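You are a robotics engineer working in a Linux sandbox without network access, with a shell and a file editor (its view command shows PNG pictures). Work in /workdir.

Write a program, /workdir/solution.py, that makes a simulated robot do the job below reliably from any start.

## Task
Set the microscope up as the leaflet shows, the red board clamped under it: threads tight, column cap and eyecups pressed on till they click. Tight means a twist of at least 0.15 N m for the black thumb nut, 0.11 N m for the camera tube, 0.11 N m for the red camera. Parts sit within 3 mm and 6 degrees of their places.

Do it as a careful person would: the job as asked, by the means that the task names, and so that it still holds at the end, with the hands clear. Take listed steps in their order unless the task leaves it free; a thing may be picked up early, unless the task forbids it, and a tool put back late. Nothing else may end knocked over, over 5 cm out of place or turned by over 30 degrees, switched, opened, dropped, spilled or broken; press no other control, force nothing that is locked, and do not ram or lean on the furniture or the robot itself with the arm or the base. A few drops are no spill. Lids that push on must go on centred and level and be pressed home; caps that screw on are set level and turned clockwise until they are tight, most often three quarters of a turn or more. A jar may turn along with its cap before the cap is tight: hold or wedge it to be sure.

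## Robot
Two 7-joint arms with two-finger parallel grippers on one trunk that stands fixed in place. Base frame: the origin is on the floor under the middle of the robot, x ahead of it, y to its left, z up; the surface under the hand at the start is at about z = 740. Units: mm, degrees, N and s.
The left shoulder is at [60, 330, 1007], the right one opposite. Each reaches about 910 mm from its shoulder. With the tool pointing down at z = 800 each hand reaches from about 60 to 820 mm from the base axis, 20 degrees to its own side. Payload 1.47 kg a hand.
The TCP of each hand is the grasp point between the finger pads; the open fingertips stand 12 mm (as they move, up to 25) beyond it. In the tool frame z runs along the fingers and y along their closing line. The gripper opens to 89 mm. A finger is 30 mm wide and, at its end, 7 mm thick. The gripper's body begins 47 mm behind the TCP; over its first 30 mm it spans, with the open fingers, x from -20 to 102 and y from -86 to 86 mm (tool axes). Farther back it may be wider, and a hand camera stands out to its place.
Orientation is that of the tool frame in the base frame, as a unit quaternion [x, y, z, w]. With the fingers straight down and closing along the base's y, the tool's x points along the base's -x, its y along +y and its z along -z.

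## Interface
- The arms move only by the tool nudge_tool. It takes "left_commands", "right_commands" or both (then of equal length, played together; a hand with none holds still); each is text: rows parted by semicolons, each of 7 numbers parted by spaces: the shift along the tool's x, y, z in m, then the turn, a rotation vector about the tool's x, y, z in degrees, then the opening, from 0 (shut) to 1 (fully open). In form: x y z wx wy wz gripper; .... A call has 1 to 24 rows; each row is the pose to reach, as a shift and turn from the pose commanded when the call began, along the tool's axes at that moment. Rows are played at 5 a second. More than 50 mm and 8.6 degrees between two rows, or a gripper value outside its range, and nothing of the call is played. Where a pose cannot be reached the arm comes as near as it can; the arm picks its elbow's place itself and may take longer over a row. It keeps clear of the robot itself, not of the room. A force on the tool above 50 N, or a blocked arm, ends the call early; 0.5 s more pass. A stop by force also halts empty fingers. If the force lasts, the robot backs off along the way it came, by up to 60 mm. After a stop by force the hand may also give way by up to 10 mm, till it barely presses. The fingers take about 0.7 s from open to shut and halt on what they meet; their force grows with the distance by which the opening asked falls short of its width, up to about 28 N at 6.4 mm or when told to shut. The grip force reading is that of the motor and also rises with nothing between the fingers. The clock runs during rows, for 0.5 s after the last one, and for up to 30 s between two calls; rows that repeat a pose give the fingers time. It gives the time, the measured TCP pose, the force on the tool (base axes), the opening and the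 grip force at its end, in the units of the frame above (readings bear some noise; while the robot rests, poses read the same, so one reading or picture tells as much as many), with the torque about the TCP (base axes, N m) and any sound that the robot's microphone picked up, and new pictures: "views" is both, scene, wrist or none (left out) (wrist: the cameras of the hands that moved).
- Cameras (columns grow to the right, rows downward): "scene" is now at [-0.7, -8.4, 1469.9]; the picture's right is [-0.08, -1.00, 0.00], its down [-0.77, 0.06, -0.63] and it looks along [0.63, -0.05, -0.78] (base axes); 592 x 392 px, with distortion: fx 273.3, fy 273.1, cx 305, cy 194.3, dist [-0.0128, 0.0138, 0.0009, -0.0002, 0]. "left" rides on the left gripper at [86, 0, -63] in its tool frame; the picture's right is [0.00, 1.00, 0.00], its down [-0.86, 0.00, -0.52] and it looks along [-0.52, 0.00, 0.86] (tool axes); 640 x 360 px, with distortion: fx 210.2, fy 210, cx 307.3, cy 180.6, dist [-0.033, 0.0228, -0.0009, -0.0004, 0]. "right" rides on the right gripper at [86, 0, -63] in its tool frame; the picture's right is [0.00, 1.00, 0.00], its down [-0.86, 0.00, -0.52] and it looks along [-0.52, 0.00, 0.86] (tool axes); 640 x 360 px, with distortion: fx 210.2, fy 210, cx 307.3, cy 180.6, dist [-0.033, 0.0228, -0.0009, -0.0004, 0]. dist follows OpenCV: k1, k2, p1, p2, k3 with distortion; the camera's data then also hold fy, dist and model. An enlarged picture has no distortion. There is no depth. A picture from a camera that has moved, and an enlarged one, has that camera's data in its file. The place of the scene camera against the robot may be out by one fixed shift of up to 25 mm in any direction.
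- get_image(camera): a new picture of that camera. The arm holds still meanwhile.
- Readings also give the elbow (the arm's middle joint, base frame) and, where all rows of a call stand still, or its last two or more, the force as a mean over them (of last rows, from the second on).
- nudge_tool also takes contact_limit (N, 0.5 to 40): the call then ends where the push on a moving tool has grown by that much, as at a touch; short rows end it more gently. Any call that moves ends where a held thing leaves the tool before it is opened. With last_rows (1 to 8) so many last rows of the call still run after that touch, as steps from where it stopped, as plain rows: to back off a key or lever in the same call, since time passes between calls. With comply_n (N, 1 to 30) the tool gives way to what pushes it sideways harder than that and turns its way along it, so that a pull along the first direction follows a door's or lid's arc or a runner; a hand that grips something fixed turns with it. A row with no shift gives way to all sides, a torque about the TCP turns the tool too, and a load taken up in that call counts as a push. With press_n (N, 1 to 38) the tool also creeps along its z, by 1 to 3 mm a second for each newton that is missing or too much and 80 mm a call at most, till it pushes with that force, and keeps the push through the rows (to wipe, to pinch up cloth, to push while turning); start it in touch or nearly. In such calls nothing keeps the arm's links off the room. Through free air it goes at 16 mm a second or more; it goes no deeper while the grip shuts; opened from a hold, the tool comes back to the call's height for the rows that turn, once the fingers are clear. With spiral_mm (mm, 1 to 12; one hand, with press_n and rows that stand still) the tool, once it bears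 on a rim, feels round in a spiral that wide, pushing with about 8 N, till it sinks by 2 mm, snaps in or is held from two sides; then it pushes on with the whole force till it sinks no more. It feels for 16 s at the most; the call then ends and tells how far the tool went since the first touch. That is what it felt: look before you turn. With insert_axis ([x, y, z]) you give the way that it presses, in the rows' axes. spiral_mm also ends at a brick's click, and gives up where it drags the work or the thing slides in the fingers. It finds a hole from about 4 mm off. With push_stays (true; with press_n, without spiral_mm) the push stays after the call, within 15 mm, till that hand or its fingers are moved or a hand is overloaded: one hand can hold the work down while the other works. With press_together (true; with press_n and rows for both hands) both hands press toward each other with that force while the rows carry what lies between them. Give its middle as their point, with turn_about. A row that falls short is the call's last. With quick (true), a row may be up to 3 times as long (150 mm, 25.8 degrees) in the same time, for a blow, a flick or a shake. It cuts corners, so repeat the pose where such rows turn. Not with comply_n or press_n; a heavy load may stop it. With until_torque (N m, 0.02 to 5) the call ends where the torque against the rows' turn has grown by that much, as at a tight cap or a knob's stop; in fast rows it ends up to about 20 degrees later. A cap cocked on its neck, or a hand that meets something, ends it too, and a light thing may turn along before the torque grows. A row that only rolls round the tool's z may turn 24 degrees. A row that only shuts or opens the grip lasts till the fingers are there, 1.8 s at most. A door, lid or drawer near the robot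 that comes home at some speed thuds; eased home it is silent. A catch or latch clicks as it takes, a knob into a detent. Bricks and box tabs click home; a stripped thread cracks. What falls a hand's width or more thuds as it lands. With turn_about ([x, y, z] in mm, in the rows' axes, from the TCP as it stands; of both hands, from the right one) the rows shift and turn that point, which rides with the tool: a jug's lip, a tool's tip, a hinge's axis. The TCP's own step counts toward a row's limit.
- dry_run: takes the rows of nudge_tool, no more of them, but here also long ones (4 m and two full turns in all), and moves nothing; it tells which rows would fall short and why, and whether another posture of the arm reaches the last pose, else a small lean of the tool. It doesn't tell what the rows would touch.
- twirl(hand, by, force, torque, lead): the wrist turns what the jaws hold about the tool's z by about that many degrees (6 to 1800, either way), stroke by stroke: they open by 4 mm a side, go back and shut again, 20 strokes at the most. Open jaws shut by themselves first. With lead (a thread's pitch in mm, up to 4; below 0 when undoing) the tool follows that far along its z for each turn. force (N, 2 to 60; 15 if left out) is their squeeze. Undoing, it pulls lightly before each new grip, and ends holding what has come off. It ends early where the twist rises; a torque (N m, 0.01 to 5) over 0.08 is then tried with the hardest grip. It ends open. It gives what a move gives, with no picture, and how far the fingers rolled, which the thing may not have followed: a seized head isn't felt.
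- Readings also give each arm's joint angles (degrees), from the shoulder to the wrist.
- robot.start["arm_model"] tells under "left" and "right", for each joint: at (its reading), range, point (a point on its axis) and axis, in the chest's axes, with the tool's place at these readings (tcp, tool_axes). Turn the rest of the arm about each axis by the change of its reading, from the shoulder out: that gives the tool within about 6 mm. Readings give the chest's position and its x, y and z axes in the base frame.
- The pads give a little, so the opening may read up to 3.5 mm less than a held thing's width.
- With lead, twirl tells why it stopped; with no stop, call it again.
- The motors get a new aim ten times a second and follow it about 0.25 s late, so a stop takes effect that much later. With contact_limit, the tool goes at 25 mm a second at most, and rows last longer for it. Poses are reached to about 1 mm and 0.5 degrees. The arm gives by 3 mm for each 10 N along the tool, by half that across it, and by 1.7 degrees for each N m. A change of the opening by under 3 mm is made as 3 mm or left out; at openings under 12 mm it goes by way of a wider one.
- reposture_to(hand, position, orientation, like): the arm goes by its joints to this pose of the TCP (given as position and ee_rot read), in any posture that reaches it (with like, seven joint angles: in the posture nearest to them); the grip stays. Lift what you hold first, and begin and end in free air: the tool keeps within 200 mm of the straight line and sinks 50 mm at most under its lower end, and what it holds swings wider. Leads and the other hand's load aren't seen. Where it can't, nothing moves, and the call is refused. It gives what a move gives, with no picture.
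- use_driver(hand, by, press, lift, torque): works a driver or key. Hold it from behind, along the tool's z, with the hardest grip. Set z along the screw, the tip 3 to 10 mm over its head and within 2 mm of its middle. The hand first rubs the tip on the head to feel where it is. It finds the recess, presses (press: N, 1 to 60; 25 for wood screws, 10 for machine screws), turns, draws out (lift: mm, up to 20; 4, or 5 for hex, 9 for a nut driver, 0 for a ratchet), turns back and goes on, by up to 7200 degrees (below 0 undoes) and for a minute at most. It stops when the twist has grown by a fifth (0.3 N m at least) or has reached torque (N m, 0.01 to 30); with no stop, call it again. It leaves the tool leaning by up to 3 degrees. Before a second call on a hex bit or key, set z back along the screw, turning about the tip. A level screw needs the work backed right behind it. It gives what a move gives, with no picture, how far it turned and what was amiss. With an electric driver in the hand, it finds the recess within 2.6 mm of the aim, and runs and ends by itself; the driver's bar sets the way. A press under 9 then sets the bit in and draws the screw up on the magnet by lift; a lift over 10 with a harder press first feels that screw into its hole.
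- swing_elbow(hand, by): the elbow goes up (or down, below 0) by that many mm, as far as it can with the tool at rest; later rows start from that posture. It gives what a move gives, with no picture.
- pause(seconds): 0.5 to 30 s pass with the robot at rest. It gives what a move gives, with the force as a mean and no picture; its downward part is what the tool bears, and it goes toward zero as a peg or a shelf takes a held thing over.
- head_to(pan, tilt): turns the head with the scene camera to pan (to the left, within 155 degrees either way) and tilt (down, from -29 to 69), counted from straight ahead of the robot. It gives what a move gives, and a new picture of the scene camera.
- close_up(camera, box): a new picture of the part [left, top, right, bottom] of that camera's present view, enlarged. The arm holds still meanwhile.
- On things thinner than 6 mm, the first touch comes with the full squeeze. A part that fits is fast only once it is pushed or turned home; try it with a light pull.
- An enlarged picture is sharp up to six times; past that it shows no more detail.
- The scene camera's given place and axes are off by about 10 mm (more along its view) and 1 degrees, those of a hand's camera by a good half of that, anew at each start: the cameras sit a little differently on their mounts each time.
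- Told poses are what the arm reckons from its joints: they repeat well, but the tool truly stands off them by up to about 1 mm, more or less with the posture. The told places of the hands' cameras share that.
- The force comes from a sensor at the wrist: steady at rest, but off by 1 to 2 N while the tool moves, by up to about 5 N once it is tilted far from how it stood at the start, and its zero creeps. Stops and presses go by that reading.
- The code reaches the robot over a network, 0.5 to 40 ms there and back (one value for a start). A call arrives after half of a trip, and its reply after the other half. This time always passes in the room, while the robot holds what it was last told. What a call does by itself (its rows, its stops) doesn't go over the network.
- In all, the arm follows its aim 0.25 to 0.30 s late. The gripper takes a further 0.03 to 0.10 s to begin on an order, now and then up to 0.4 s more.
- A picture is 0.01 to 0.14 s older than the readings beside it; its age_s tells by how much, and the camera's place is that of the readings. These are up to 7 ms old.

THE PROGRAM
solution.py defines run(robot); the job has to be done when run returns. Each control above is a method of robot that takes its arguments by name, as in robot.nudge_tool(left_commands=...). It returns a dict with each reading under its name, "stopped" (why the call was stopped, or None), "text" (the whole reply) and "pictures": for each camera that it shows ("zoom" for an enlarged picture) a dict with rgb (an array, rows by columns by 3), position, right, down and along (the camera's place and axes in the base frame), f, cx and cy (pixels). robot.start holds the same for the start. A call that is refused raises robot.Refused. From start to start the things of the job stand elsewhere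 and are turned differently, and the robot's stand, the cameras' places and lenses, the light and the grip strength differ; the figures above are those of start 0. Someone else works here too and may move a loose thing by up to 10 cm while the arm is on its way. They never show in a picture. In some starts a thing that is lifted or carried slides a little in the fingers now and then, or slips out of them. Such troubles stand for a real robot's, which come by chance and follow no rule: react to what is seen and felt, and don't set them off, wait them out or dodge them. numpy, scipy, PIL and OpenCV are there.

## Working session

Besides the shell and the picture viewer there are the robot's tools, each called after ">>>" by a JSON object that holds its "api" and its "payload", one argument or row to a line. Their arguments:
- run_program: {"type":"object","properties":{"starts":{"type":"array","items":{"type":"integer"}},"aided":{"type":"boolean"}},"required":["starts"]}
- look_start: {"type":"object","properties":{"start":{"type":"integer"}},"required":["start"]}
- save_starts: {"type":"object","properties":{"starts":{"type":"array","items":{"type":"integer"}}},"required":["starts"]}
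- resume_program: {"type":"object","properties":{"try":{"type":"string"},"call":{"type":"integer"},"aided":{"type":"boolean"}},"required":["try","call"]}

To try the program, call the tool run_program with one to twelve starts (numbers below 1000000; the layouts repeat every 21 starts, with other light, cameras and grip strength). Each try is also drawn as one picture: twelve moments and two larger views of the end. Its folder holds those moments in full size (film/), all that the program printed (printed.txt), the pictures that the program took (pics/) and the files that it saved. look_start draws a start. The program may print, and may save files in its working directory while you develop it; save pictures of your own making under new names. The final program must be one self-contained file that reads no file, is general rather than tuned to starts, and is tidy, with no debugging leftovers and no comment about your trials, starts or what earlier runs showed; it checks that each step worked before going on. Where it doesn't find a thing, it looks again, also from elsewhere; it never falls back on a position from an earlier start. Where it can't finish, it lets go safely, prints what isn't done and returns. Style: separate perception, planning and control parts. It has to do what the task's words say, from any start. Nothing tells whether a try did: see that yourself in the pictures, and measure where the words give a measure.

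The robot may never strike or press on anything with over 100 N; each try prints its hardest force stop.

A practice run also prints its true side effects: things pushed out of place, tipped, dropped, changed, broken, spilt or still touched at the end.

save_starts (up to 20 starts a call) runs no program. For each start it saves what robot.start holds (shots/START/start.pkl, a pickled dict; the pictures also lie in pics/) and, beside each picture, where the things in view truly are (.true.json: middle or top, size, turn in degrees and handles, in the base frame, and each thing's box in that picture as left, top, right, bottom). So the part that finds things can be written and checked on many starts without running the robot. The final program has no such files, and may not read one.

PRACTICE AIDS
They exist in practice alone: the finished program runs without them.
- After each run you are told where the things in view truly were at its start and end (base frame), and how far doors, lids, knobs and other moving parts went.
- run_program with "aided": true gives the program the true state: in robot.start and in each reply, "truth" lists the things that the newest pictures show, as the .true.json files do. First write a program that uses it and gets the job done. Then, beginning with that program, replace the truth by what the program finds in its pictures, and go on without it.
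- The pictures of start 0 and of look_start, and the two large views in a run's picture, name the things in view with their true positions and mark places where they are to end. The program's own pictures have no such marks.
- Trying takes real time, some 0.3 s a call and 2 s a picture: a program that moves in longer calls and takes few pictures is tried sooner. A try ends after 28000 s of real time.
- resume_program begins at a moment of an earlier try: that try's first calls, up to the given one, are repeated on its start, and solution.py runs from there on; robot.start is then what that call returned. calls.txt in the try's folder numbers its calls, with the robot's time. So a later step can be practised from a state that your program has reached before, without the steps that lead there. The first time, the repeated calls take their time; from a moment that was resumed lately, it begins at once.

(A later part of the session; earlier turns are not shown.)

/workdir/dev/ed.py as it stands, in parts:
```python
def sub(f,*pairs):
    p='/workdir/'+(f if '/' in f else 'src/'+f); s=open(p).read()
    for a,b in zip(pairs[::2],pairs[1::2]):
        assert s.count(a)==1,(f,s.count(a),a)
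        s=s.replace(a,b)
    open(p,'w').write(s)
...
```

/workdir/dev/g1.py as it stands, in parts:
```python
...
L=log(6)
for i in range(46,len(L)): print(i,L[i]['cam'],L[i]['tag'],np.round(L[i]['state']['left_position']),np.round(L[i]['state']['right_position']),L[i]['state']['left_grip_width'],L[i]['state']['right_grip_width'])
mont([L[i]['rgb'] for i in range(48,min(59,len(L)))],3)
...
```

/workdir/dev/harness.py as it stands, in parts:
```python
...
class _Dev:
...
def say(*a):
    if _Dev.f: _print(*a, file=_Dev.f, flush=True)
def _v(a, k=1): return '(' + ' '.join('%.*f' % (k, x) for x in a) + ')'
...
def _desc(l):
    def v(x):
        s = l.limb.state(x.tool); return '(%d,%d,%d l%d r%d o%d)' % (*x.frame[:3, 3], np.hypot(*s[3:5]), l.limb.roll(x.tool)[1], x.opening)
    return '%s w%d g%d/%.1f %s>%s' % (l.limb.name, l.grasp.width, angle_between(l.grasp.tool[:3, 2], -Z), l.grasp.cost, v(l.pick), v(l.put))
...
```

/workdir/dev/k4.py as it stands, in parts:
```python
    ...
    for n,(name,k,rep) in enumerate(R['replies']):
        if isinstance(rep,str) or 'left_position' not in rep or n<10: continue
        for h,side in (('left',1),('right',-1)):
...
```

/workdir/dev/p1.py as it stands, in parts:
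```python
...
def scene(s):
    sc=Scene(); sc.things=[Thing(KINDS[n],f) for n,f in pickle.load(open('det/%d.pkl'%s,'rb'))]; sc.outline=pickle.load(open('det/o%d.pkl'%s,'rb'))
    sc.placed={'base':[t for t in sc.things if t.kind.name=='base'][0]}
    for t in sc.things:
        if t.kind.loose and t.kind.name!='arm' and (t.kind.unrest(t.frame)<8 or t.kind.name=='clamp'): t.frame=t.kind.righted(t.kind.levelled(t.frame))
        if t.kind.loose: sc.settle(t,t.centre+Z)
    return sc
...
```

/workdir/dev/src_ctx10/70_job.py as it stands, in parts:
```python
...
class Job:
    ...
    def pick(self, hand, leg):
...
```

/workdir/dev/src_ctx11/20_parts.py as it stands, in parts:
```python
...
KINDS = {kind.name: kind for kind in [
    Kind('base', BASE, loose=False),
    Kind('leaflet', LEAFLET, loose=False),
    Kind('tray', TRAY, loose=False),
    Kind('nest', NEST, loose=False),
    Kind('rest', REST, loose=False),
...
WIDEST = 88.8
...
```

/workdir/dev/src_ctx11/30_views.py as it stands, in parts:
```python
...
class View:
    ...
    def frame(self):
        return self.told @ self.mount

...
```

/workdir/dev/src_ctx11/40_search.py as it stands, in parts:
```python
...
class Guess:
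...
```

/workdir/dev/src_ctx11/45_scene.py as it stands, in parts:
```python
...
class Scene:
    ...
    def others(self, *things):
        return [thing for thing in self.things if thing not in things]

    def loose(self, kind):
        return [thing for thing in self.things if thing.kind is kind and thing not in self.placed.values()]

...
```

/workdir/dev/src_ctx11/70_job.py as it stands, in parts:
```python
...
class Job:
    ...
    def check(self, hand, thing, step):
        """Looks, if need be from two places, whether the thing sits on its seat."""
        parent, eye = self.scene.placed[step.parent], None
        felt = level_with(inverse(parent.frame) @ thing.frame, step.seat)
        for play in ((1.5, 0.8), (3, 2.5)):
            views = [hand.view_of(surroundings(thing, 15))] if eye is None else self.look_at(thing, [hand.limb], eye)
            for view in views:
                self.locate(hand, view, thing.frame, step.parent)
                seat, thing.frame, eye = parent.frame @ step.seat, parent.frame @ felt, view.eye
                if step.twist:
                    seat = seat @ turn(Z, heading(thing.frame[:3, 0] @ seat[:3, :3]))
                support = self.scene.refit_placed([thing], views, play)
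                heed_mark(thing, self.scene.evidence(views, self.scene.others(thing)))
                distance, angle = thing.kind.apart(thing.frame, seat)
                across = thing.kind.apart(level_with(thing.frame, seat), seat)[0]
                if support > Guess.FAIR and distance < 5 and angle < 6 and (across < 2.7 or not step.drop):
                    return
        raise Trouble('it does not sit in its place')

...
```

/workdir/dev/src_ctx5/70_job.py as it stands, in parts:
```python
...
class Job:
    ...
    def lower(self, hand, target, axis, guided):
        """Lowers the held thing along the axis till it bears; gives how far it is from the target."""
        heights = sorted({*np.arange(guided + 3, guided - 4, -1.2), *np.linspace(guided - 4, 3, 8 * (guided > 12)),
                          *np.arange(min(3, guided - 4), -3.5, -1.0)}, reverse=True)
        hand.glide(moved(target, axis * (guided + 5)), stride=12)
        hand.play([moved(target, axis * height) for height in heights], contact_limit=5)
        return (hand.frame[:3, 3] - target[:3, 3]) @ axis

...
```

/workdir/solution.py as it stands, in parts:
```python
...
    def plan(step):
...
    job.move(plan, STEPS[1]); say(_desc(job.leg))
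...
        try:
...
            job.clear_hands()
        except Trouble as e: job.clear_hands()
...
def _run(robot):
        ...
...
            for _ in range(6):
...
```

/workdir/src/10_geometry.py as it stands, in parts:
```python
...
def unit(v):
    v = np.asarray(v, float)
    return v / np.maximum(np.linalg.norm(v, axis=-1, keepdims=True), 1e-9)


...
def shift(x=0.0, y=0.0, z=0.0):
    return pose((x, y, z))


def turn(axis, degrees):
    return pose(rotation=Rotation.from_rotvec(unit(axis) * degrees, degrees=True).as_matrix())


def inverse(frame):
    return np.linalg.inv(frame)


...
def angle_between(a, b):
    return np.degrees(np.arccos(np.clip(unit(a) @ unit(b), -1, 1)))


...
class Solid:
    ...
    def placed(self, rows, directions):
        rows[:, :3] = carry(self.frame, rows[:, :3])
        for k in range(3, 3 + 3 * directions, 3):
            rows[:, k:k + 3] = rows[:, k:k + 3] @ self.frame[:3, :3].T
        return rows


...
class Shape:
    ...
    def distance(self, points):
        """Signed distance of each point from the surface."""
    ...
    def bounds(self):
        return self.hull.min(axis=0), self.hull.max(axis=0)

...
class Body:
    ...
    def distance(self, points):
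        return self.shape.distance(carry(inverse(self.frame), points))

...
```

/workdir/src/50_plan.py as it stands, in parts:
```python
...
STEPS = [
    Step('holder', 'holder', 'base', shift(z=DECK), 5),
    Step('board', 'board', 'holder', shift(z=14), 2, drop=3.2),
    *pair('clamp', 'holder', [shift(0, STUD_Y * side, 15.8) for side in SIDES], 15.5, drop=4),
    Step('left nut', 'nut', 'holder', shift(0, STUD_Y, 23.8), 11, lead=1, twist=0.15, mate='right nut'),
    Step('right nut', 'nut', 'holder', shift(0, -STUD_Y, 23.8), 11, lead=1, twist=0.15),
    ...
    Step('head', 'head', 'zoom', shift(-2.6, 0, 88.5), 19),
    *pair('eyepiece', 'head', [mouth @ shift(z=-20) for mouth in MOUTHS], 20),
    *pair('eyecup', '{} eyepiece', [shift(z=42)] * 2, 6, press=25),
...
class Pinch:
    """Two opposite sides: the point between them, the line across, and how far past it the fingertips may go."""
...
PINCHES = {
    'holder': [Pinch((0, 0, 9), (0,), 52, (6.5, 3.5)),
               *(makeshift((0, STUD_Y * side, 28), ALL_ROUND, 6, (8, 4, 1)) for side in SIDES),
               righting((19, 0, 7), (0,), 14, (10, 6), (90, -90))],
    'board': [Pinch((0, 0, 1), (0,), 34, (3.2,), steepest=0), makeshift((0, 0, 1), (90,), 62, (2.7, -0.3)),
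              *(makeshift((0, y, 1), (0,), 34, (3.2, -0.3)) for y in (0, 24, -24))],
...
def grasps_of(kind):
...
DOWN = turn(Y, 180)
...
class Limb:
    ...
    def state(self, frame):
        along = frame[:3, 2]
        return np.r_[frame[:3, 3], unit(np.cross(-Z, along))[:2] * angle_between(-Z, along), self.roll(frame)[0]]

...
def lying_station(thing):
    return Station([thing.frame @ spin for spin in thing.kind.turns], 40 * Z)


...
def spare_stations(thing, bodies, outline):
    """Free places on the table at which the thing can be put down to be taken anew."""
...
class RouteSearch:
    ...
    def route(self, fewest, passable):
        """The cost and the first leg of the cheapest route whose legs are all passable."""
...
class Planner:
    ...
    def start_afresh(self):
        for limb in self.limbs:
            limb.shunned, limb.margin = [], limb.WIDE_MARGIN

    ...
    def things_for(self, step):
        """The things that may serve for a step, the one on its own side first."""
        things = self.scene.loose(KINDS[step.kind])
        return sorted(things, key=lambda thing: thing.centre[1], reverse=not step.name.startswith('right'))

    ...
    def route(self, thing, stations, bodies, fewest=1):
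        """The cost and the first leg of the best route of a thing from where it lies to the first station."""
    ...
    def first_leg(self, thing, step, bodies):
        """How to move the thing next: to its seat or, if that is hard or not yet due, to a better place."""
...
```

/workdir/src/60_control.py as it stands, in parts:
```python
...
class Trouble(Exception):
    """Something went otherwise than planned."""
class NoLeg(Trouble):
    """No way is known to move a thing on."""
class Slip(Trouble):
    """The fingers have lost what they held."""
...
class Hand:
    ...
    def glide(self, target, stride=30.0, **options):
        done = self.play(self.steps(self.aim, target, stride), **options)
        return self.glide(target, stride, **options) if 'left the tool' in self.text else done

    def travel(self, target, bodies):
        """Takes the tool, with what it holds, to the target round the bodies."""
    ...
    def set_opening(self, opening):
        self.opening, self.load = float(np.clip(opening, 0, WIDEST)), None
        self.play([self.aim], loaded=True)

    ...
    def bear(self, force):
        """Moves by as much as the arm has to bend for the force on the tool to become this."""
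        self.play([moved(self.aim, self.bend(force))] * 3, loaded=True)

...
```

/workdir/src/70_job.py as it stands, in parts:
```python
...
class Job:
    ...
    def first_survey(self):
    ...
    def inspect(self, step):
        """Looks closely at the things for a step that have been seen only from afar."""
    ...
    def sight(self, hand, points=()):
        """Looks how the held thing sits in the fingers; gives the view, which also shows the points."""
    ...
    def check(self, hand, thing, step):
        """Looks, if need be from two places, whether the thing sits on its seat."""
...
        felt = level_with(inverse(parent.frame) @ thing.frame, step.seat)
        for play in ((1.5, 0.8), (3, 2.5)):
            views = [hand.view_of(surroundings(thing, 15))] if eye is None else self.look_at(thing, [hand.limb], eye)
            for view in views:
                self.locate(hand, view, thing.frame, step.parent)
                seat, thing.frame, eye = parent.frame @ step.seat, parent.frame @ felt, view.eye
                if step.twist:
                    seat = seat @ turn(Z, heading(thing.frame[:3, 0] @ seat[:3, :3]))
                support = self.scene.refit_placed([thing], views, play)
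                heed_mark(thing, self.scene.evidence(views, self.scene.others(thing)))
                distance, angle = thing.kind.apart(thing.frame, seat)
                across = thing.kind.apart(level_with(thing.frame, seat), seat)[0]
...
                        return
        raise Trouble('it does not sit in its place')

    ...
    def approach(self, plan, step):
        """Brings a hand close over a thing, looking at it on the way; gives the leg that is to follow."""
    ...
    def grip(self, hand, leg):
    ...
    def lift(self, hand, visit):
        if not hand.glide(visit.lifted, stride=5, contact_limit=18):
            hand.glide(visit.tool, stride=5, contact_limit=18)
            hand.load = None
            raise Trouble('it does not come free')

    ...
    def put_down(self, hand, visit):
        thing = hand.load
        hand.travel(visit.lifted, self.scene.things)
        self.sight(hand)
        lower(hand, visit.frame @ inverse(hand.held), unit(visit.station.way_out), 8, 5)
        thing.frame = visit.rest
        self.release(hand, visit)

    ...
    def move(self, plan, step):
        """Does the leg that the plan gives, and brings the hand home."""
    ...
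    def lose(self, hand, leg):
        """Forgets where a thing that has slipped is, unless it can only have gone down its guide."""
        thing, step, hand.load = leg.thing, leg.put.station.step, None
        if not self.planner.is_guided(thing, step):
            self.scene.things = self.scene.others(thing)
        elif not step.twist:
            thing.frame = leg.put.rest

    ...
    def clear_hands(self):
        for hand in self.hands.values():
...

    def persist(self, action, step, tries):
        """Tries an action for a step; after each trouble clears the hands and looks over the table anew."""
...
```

```bash
cd /workdir/dev; cat harness.py; cat build.py
```

```text
# ---------------- development harness (not part of the final program) ----------------
import pickle as _pk, base64 as _b64, time as _tm, traceback as _tb, zlib as _z
np.set_printoptions(precision=1, suppress=True, linewidth=200)
class _Dev:
    limit = 6600; n = 0; replies = []; states = {}; shots = []; f = None; t0 = _tm.time(); job = None; npic = 0; quiet = False; hush = False
def say(*a):
    if _Dev.f: _print(*a, file=_Dev.f, flush=True)
def _v(a, k=1): return '(' + ' '.join('%.*f' % (k, x) for x in a) + ')'
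class _Rec:
    def __init__(s, robot): s.robot = robot; s.start = robot.start; s.Refused = robot.Refused
    def __getattr__(s, name):
        def call(**k):
            _Dev.n += 1
            try: r = getattr(s.robot, name)(**k)
            except s.Refused as e:
                _Dev.replies.append((name, k, str(e))); say('  #%d REFUSED' % _Dev.n, name, e); raise
            q = dict(r); q['pictures'] = {c: {a: b for a, b in p.items() if a != 'rgb'} for c, p in r.get('pictures', {}).items()}
            _Dev.replies.append((name, k, q))
            if name == 'close_up':
                _Dev.npic += 1; r['pictures']['zoom']['index'] = _Dev.npic - 1
            h = k.get('hand') or ('left' if 'left_commands' in k else 'right' if 'right_commands' in k else None)
            if h and h + '_position' in r and not _Dev.hush:
                extra = [l for l in r['text'].split('\n') if l and not l.startswith(('left_', 'right_', 'time', 'chest', 'head pan')) and 'joints allow' not in l and ('hardest press' not in l or l != getattr(_Dev, 'hard', '') and not setattr(_Dev, 'hard', l))]
                opts = {a: b for a, b in k.items() if not a.endswith('commands') and a not in ('hand', 'position', 'orientation', 'like', 'insert_axis')}
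                say('  #%d t%.0f %s %s%s p%s F%s T%s w%.1f g%.0f %s %s' % (_Dev.n, r['time'], name[:5], h[0], k.get(h + '_commands', '').count(';') + 1, _v(r[h + '_position']), _v(r[h + '_wrist_force']), _v(r[h + '_ft_torque'], 2), r[h + '_grip_width'], r[h + '_grip_force'], opts or '', ' | '.join(extra).replace('the force on the tool changed by as much as was asked; the commanded pose now lies on the row\'s line, as far along as the tool got', 'TOUCH')[:400]))
            return r
        return call
def _state(job):
    sc = job.scene
    return dict(n=_Dev.n, npic=_Dev.npic, things=[(t.kind.name, t.frame.tolist()) for t in sc.things], placed={k: sc.things.index(t) for k, t in sc.placed.items()}, outline=sc.outline.tolist(),
                hands=[dict(mount=h.camera.mount.tolist(), colour=h.camera.table_colour.tolist(), aim=h.aim.tolist(), opening=h.opening, offset=h.camera.offset.tolist(), focal=h.camera.focal, middle=h.camera.middle.tolist()) for h in job.hands.values()], surveys=job.surveys)
def _restore(job, st):
    sc = job.scene; sc.things = [Thing(KINDS[n], np.array(f)) for n, f in st['things']]; sc.placed = {k: sc.things[i] for k, i in st['placed'].items()}; sc.outline = np.array(st['outline'])
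    for h, d in zip(job.hands.values(), st['hands']):
        h.camera.mount[:] = d['mount']; h.camera.table_colour = np.array(d['colour']); h.aim = np.array(d['aim']); h.opening = d['opening']; h.camera.offset = np.array(d['offset']); h.camera.focal = d['focal']; h.camera.middle = np.array(d['middle'])
    _Dev.n = st['n']; job.surveys = st.get('surveys', 1)
_vinit = View.__init__
def _vi(s, picture, *a):
    _vinit(s, picture, *a); s.index = picture.get('index'); s.meta = ({**{k: v for k, v in picture.items() if k != 'rgb'}, 'position': s.told[:3, 3]}, a[1])
View.__init__ = _vi
_fit = fit_edges
def fit_edges(*a, **k):
    _Dev.q = _fit(*a, **k); _Dev.qs.append(_Dev.q); return _Dev.q
_Dev.qs = []
def _shot(tag, views, things, prior=None):
    for v in views: _Dev.shots.append(dict(tag=tag, n=_Dev.n, index=v.index, meta=v.meta, mount=v.mount.copy(), colour=v.camera.table_colour, prior=prior, things=[(t.kind.name, t.frame.copy()) for t in things], others=[(t.kind.name, t.frame.copy()) for t in _Dev.job.scene.others(*things)]))
def _wrap(cls, name):
    def deco(f):
        if not hasattr(cls, name): return
        old = getattr(cls, name)
        def new(*a, **k):
            _Dev.qs = []; return f(old, *a, **k)
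        setattr(cls, name, new)
    return deco
def _qs(): return 'q' + _v(_Dev.qs[-9:], 2)
@_wrap(Scene, 'refit')
def _(old, s, thing, views):
    f = thing.frame.copy(); r = old(s, thing, views); _shot('lie ' + thing.kind.name, views[-1:], [thing], (f, len(views)))
    say(' refit', thing.kind.name, r, _v(thing.centre), 'tilt %.1f' % angle_between(thing.frame[:3, 2], Z), 'd', _v(thing.centre - carry(f, thing.shape.centre)), 'a%.1f' % thing.kind.apart(f, thing.frame)[1], _qs(), 'shot', len(_Dev.shots) - 1); return r
@_wrap(Scene, 'refit_held')
def _(old, s, thing, view):
    f = thing.frame.copy(); r = old(s, thing, view); _shot('held ' + thing.kind.name, [view], [thing], f)
    say(' held', r, _v(twist_of(inverse(view.tool) @ thing.frame @ inverse(f) @ view.tool)), _qs(), 'shot', len(_Dev.shots) - 1); return r
@_wrap(Scene, 'refit_stand')
def _(old, s, views):
    r = old(s, views); _shot('stand', views, list(s.placed.values()))
    say(' stand', r, 'base', _v(twist_of(s.placed['base'].frame)), _qs(), 'shot', len(_Dev.shots) - 1); return r
@_wrap(Scene, 'refit_placed')
def _(old, s, things, views, play):
    thing = things[0]; f = thing.frame.copy(); r = old(s, things, views, play); _shot('placed', views[-1:] if play[0] > 2 else views[:1], things, f)
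    say(' placed', thing.kind.name, _v(twist_of(inverse(f) @ thing.frame)), _qs(), 'shot', len(_Dev.shots) - 1); return r
_ti = Trouble.__init__
def _tinit(s, *a): _ti(s, *a); say(' !! TROUBLE', *a); 0
Trouble.__init__ = _tinit
_print = print
def print(*a): _print(_Dev.n, *a)
_Dev.step = ''
@_wrap(Scene, 'find_loose')
def _(old, s, kinds, views):
    t = _tm.time(); r = old(s, kinds, views); _shot('survey', views, s.things)
    say(' survey %.0fs' % (_tm.time() - t), r, len(s.things), '; '.join('%s%s t%.0f' % (t.kind.name, _v(t.centre, 0), angle_between(t.frame[:3, 2], Z)) for t in s.things if t not in s.placed.values()), 'shot', len(_Dev.shots) - 1)
    say(' mounts', [_v(twist_of(h.camera.mount), 2) for h in _Dev.job.hands.values()]); return r
def _desc(l):
    def v(x):
        s = l.limb.state(x.tool); return '(%d,%d,%d l%d r%d o%d)' % (*x.frame[:3, 3], np.hypot(*s[3:5]), l.limb.roll(x.tool)[1], x.opening)
    return '%s w%d g%d/%.1f %s>%s' % (l.limb.name, l.grasp.width, angle_between(l.grasp.tool[:3, 2], -Z), l.grasp.cost, v(l.pick), v(l.put))
@_wrap(Planner, 'first_leg')
def _(old, s, thing, *a, **k):
    t = _tm.time(); r = old(s, thing, *a, **k); say(' plan %.1fs' % (_tm.time() - t), thing.kind.name, r and _desc(r)); return r
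_lower = lower
def lower(*a):
    r = _lower(*a); say(' lower left %.1f' % r); return r
_insert = insert
def insert(hand, target, axis, *a):
    r = _insert(hand, target, axis, *a); say(' insert', r, _v(hand.frame[:3, 3] - target[:3, 3])); return r
@_wrap(Screwing, 'run')
def _(old, s, *a):
    _Dev.hush = True; s.log = []; n = _Dev.n; z = s.start.copy()
    r = None
    try: r = old(s, *a); return r
    finally:
        _Dev.hush = False; say(' screw', r and round(r, 3), 'idle', _v(np.mean(s.idles[-5:] or [[0]], axis=0), 2), 'calls %d-%d' % (n, _Dev.n), 'strokes', len(s.log), 'angle %.0f' % s.angle, 'went', _v(carry(inverse(z), s.start[:3, 3])), 'twists', ' '.join('%.0f' % (100 * t) for t in s.twists[-50:]), 'F', ' '.join(s.log[:2] + s.log[-3:]))
@_wrap(Screwing, 'regrip')
def _(old, s):
    s.log.append(_v(s.hand.force - s.free, 0)); return old(s)
@_wrap(Job, 'check')
def _(old, s, hand, thing, step):
    def rel(): seat = s.seat_of(step); return _v(twist_of(inverse(seat) @ thing.kind.nearest(thing.frame, seat)))
    felt = rel()
    try: return old(s, hand, thing, step)
    finally: say(' check', 'felt', felt, 'seen', rel(), 'at', _v(thing.centre))
@_wrap(Job, 'do')
def _(old, s, step):
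    if step.name in s.scene.placed: return True
    _Dev.step = step.name; _Dev.states.setdefault(step.name + '2' * (step.name in _Dev.states), _state(s)); say('== %s  call %d  real %.0fs' % (step.name, _Dev.n, _tm.time() - _Dev.t0))
    if step.name == UNTIL: raise SystemExit
    try: return old(s, step)
    finally: _truth(s)
def _truth(job):
    robot = job.hands['left'].robot
    if 'truth' not in robot.start: return
    T = robot.get_image(camera='scene')['truth']; T = T['things'] if isinstance(T, dict) else T; b = job.scene.placed['base'].frame
    say(' TRUTH', '; '.join('%s %g,%g,%g y%g t%g' % (t['name'].split()[-1], *t['centre'], t.get('yaw', 0), t.get('tilt', 0)) for t in T if abs(t['centre'][0] - b[0, 3] - 20) < 115 and abs(t['centre'][1] - b[1, 3]) < 115))
@_wrap(Job, '__init__')
def _(old, s, robot):
    old(s, robot); _Dev.job = s
@_wrap(Job, 'first_survey')
def _(old, s):
    return _restore(s, STATE) if STATE else old(s)
_run = run
def run(robot):
    if not _Dev.f: _Dev.f = open('log.txt', 'w')
    import faulthandler, signal
    faulthandler.dump_traceback_later(_Dev.limit + 300, exit=True, file=_Dev.f)
    def _late(*a): say('WATCHDOG', ''.join(_tb.format_stack()[-8:])); raise SystemExit
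    with suppress(Exception): signal.signal(signal.SIGALRM, _late); signal.alarm(_Dev.limit)
    rec = _Rec(robot); start = dict(robot.start)
    if STATE: start['pictures'] = {n: dict(f=210, cx=320, cy=180, position=np.zeros(3)) for n in ('left', 'right')}; rec.start = start
    try: _run(rec)
    except SystemExit: pass
    except Exception: say(_tb.format_exc()); print(_tb.format_exc()[-300:])
    finally:
        faulthandler.cancel_dump_traceback_later()
        with suppress(Exception): signal.alarm(0)
        start['pictures'] = {c: {a: b for a, b in p.items() if a != 'rgb'} for c, p in start['pictures'].items()}
        if not _Dev.quiet: _pk.dump(dict(start=start, replies=_Dev.replies, states=_Dev.states, shots=_Dev.shots, resumed=STATE), open('rec.pkl', 'wb'))
        print('calls', _Dev.n, 'placed', len(_Dev.job.scene.placed) - 1, 'real %.0fs' % (_tm.time() - _Dev.t0))
"""build.py final | build.py dev [until=STEP] [from=RUN_DIR_PREFIX:STEP] [extra=FILE]"""
import sys,glob,pickle
src=''.join(open(f).read() for f in sorted(glob.glob('/workdir/src/*.py')))
if sys.argv[1]=='dev':
    o=dict(a.split('=',1) for a in sys.argv[2:]); st=None
    if 'from' in o:
        r,step=o['from'].split(':'); d=glob.glob('/workdir/runs/%s*'%r)[0]
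        st=pickle.load(open(d+'/rec.pkl','rb'))['states'][step]; print('resume try',d.split('/')[-1],'call',st['n'])
    src+='\nUNTIL=%r\nSTATE=%r\nSKIP=%r\n'%(o.get('until'),st,o.get('skip','').split(','))+open('/workdir/dev/harness.py').read()
    if 'extra' in o: src+=open(o['extra']).read()
open('/workdir/solution.py','w').write(src); compile(src,'solution.py','exec')
```

```bash
cd /workdir/dev; export OMP_NUM_THREADS=1 OPENBLAS_NUM_THREADS=1; cat > /tmp/e4.py <<'E'
from ed import *
sub('70_job.py','''        parent, eye = self.scene.placed[step.parent], None
''','''        parent, eye, errors = self.scene.placed[step.parent], None, []
''','''                if support > Guess.FAIR and distance < 5 and angle < 6 and (across < 2.7 or not step.drop):
                    return
''','''                if support > Guess.FAIR:
                    errors.append(max(distance / 5, angle / 6, across / 2.7 if step.drop else 0))
                    if np.mean(errors) < 1:
                        return
''')
E
grep -q "errors.append" ../src/70_job.py || PYTHONPATH=. python3 /tmp/e4.py
cat > x_drop.py <<'E'

def _true(robot, kind, at):
    word = dict(zoom='body').get(kind, kind)
    T = robot.get_image(camera='scene').get('truth', []); T = T['things'] if isinstance(T, dict) else T
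    say(' TRUE', kind, '; '.join('%g,%g,%g t%g' % (*t['centre'], t.get('tilt', 0)) for t in T if t['name'].split()[-1] == word))
def _tilt(t): return angle_between(t.frame[:3, 2], Z)
def _board(job, robot):
    sc, P = job.scene, job.planner; board = sc.loose(KINDS['board'])[0]
    def spare(): return sorted(spare_stations(board, sc.things, sc.outline), key=lambda s: s.cost)
    def plan(step):
        for s in spare()[::7][:6]:
            l = P.route(board, [s], sc.others(board))[1]
            if l: return l
    job.move(plan, STEPS[1]); say(_desc(job.leg))
    keep = PINCHES['board']; PINCHES['board'] = [Pinch((0, 0, 1), (0,), 34, (-0.3,), steepest=0)]; grasps_of.cache_clear()
    for force in (1.5, 4, 8, 2.5):
        say('== board pinch', force)
        try:
            job.leg = leg = job.approach(lambda step: P.route(board, [lying_station(board)], sc.others(board))[1], STEPS[1]); hand = job.hands[leg.limb.name]
            hand.opening = 41; hand.glide(leg.pick.tool @ shift(z=-20)); free = hand.force
            lower(hand, leg.pick.tool, Z, 2, 5); hand.bear(free + force * Z); hand.bear(free + force * Z); hand.set_opening(0)
            if hand.width > 15:
                hand.load, hand.held = board, inverse(leg.grasp.tool); job.lift(hand, leg.pick); job.sight(hand)
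                hand.travel(hand.limb.home, sc.things); job.put_down(hand, leg.pick)
            job.clear_hands()
        except Trouble as e: job.clear_hands()
    PINCHES['board'] = keep; grasps_of.cache_clear()
def _run(robot):
    job = Job(robot); job.first_survey(); sc, P = job.scene, job.planner
    rng = np.random.default_rng(int(abs(robot.start['left_position'][0] * 10 + robot.start['right_position'][1] * 1000)))
    if rng.random() < 0.4:
        with suppress(Trouble): _board(job, robot)
        job.clear_hands()
    kinds = list(rng.permutation(['nut', 'cap', 'eyecup', 'head', 'cap', 'nut', 'clamp', 'lamp', 'eyecup', 'head', 'eyepiece', 'arm', 'tube']))
    for kind in kinds:
        if _tm.time() - _Dev.t0 > 1750: break
        step = [s for s in STEPS if s.kind == kind][0]; say('== drop', kind, 'call', _Dev.n, 'real %.0f' % (_tm.time() - _Dev.t0)); state = dict(dropped=False)
        def act(step):
            if not state['dropped']:
                state['dropped'] = True; thing = P.things_for(step)[0]
                job.leg = leg = job.approach(lambda step: P.route(thing, [lying_station(thing)], sc.others(thing))[1], step); hand = job.hands[leg.limb.name]
                job.grip(hand, leg); job.lift(hand, leg.pick)
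                spots = np.array([(x, y, 760) for x in (540, 600, 660) for y in range(-450, 451, 30) if y * hand.limb.side > 100], float)
                spot = spots[np.min([o.distance(spots) for o in sc.others(thing) if o.shape.bounds[1][2] > 10], axis=0).argmax()]
                lean = 55 if thing.shape.radius < 30 else 45
                hand.travel(shift(*spot[:2], 880 + thing.shape.radius) @ turn(Z, 60 * hand.limb.side) @ turn(unit(np.r_[rng.normal(size=2) * (1, .3) - (0, 1), 0]), lean) @ DOWN if 0 else
                            shift(*spot[:2], 870 + thing.shape.radius) @ turn(Y, -lean) @ turn(Z, hand.limb.side * rng.uniform(20, 200)) @ DOWN, sc.things)
                hand.set_opening(WIDEST); job.lose(hand, leg); raise Slip('dropped on purpose')
            for _ in range(6):
                job.inspect(step); _true(robot, kind, None)
                things = P.things_for(step)
                if len(things) < sum(s.kind == kind for s in STEPS): raise NoLeg('lost')
                thing = max(things, key=_tilt); say(' SEEN', [(_v(t.centre, 0), round(_tilt(t))) for t in things])
                if _tilt(thing) < 55: return say(' RECOVERED', kind)
                job.move(lambda s: P.first_leg(thing, s, sc.others(thing)), step); sc.sighted.discard(thing)
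            raise Trouble('too many legs')
        try: job.persist(act, step, 4)
        except Trouble: say(' FAILED', kind)
        P.start_afresh()
_Dev.limit = 2500
E
python3 build.py dev extra=x_drop.py && echo built; cat mock.py | head -30
```

```text
built
"""mock.py START [seed]: control flow against a kinematic mock with stubbed perception; with a seed, random troubles"""
import sys,glob,pickle,numpy as np,os
os.chdir('/tmp')
ns={'UNTIL':None,'STATE':None,'__name__':'__main__'}
for f in sorted(glob.glob('/workdir/src/*.py')): exec(compile(open(f).read(),f,'exec'),ns)
globals().update({k:v for k,v in ns.items() if k[0]!='_'})
s=int(sys.argv[1]); rng=np.random.default_rng(int(sys.argv[2])) if len(sys.argv)>2 else None
def odd(p): return rng is not None and rng.random()<p
W=[]
def ff(sc,v,f):
    for x in v: x.camera.table_colour=np.ones(3)
    T=[Thing(KINDS[n],f) for n,f in pickle.load(open('/workdir/dev/det/%d.pkl'%s,'rb'))]; sc.outline=pickle.load(open('/workdir/dev/det/o%d.pkl'%s,'rb'))
    sc.things=list(T); sc.placed={'base':[t for t in T if t.kind.name=='base'][0]}
    for t in T:
        if t.kind.loose:
            if t.kind.name!='arm' and t.kind.unrest(t.frame)<8: t.frame=t.kind.righted(t.kind.levelled(t.frame))
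            sc.settle(t,t.centre+Z); W.append((t,t.frame))
def fl(sc,k,v):
    for t,f in W:
        if t not in sc.things: t.frame=f; sc.things.append(t)
    return True
def rf(sc,t,v): sc.sighted.add(t); return not odd(.03)
Scene.find_fixtures=ff; Scene.find_loose=fl; Scene.refit=rf; Scene.refit_held=lambda *a:not odd(.1); Scene.refit_stand=lambda *a:not odd(.03); Scene.refit_placed=lambda *a:0.1 if odd(.15) else .8
class Refused(Exception): pass
class Fake:
    Refused=Refused
    def __init__(s):
        s.p={'left':shift(344,186,1105)@DOWN,'right':shift(437,-152,1016)@DOWN}; s.w={'left':88.8,'right':88.8}; s.t=0; s.turned=0; s.start=s.reply(); s.start.update({k:v for k,v in pickle.load(open('/workdir/shots/0/start.pkl','rb')).items() if k in ('arm_model','chest position')}); s.start['pictures']={n:dict(f=210,cx=320,cy=180,position=(s.p[n]@HAND_CAMERA)[:3,3]) for n in s.p}
    def reply(s,text='',stopped=None):
        r=dict(text=text,stopped=stopped,time=s.t)
```

```bash
cd /workdir; ls runs | tail -5; wc -l solution.py src/*; cat dev/x_drop.py
```

```text
024_start16
024_start2
024_start4
024_start5
024_start8
  2955 solution.py
   293 src/10_geometry.py
   216 src/20_parts.py
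   232 src/30_views.py
   383 src/40_search.py
   162 src/45_scene.py
   820 src/50_plan.py
   280 src/60_control.py
   356 src/70_job.py
  5697 total

def _true(robot, kind, at):
    word = dict(zoom='body').get(kind, kind)
    T = robot.get_image(camera='scene').get('truth', []); T = T['things'] if isinstance(T, dict) else T
    say(' TRUE', kind, '; '.join('%g,%g,%g t%g' % (*t['centre'], t.get('tilt', 0)) for t in T if t['name'].split()[-1] == word))
def _tilt(t): return angle_between(t.frame[:3, 2], Z)
def _board(job, robot):
    sc, P = job.scene, job.planner; board = sc.loose(KINDS['board'])[0]
    def spare(): return sorted(spare_stations(board, sc.things, sc.outline), key=lambda s: s.cost)
    def plan(step):
        for s in spare()[::7][:6]:
            l = P.route(board, [s], sc.others(board))[1]
            if l: return l
    job.move(plan, STEPS[1]); say(_desc(job.leg))
    keep = PINCHES['board']; PINCHES['board'] = [Pinch((0, 0, 1), (0,), 34, (-0.3,), steepest=0)]; grasps_of.cache_clear()
    for force in (1.5, 4, 8, 2.5):
        say('== board pinch', force)
        try:
            job.leg = leg = job.approach(lambda step: P.route(board, [lying_station(board)], sc.others(board))[1], STEPS[1]); hand = job.hands[leg.limb.name]
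            hand.opening = 41; hand.glide(leg.pick.tool @ shift(z=-20)); free = hand.force
            lower(hand, leg.pick.tool, Z, 2, 5); hand.bear(free + force * Z); hand.bear(free + force * Z); hand.set_opening(0)
            if hand.width > 15:
                hand.load, hand.held = board, inverse(leg.grasp.tool); job.lift(hand, leg.pick); job.sight(hand)
                hand.travel(hand.limb.home, sc.things); job.put_down(hand, leg.pick)
            job.clear_hands()
        except Trouble as e: job.clear_hands()
    PINCHES['board'] = keep; grasps_of.cache_clear()
def _run(robot):
    job = Job(robot); job.first_survey(); sc, P = job.scene, job.planner
    rng = np.random.default_rng(int(abs(robot.start['left_position'][0] * 10 + robot.start['right_position'][1] * 1000)))
    if rng.random() < 0.4:
        with suppress(Trouble): _board(job, robot)
        job.clear_hands()
    kinds = list(rng.permutation(['nut', 'cap', 'eyecup', 'head', 'cap', 'nut', 'clamp', 'lamp', 'eyecup', 'head', 'eyepiece', 'arm', 'tube']))
    for kind in kinds:
        if _tm.time() - _Dev.t0 > 1750: break
        step = [s for s in STEPS if s.kind == kind][0]; say('== drop', kind, 'call', _Dev.n, 'real %.0f' % (_tm.time() - _Dev.t0)); state = dict(dropped=False)
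        def act(step):
            if not state['dropped']:
                state['dropped'] = True; thing = P.things_for(step)[0]
                job.leg = leg = job.approach(lambda step: P.route(thing, [lying_station(thing)], sc.others(thing))[1], step); hand = job.hands[leg.limb.name]
                job.grip(hand, leg); job.lift(hand, leg.pick)
                spots = np.array([(x, y, 760) for x in (540, 600, 660) for y in range(-450, 451, 30) if y * hand.limb.side > 100], float)
                spot = spots[np.min([o.distance(spots) for o in sc.others(thing) if o.shape.bounds[1][2] > 10], axis=0).argmax()]
                lean = 55 if thing.shape.radius < 30 else 45
                hand.travel(shift(*spot[:2], 880 + thing.shape.radius) @ turn(Z, 60 * hand.limb.side) @ turn(unit(np.r_[rng.normal(size=2) * (1, .3) - (0, 1), 0]), lean) @ DOWN if 0 else
                            shift(*spot[:2], 870 + thing.shape.radius) @ turn(Y, -lean) @ turn(Z, hand.limb.side * rng.uniform(20, 200)) @ DOWN, sc.things)
                hand.set_opening(WIDEST); job.lose(hand, leg); raise Slip('dropped on purpose')
            for _ in range(6):
                job.inspect(step); _true(robot, kind, None)
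                things = P.things_for(step)
                if len(things) < sum(s.kind == kind for s in STEPS): raise NoLeg('lost')
                thing = max(things, key=_tilt); say(' SEEN', [(_v(t.centre, 0), round(_tilt(t))) for t in things])
                if _tilt(thing) < 55: return say(' RECOVERED', kind)
                job.move(lambda s: P.first_leg(thing, s, sc.others(thing)), step); sc.sighted.discard(thing)
            raise Trouble('too many legs')
        try: job.persist(act, step, 4)
        except Trouble: say(' FAILED', kind)
        P.start_afresh()
_Dev.limit = 2500
```

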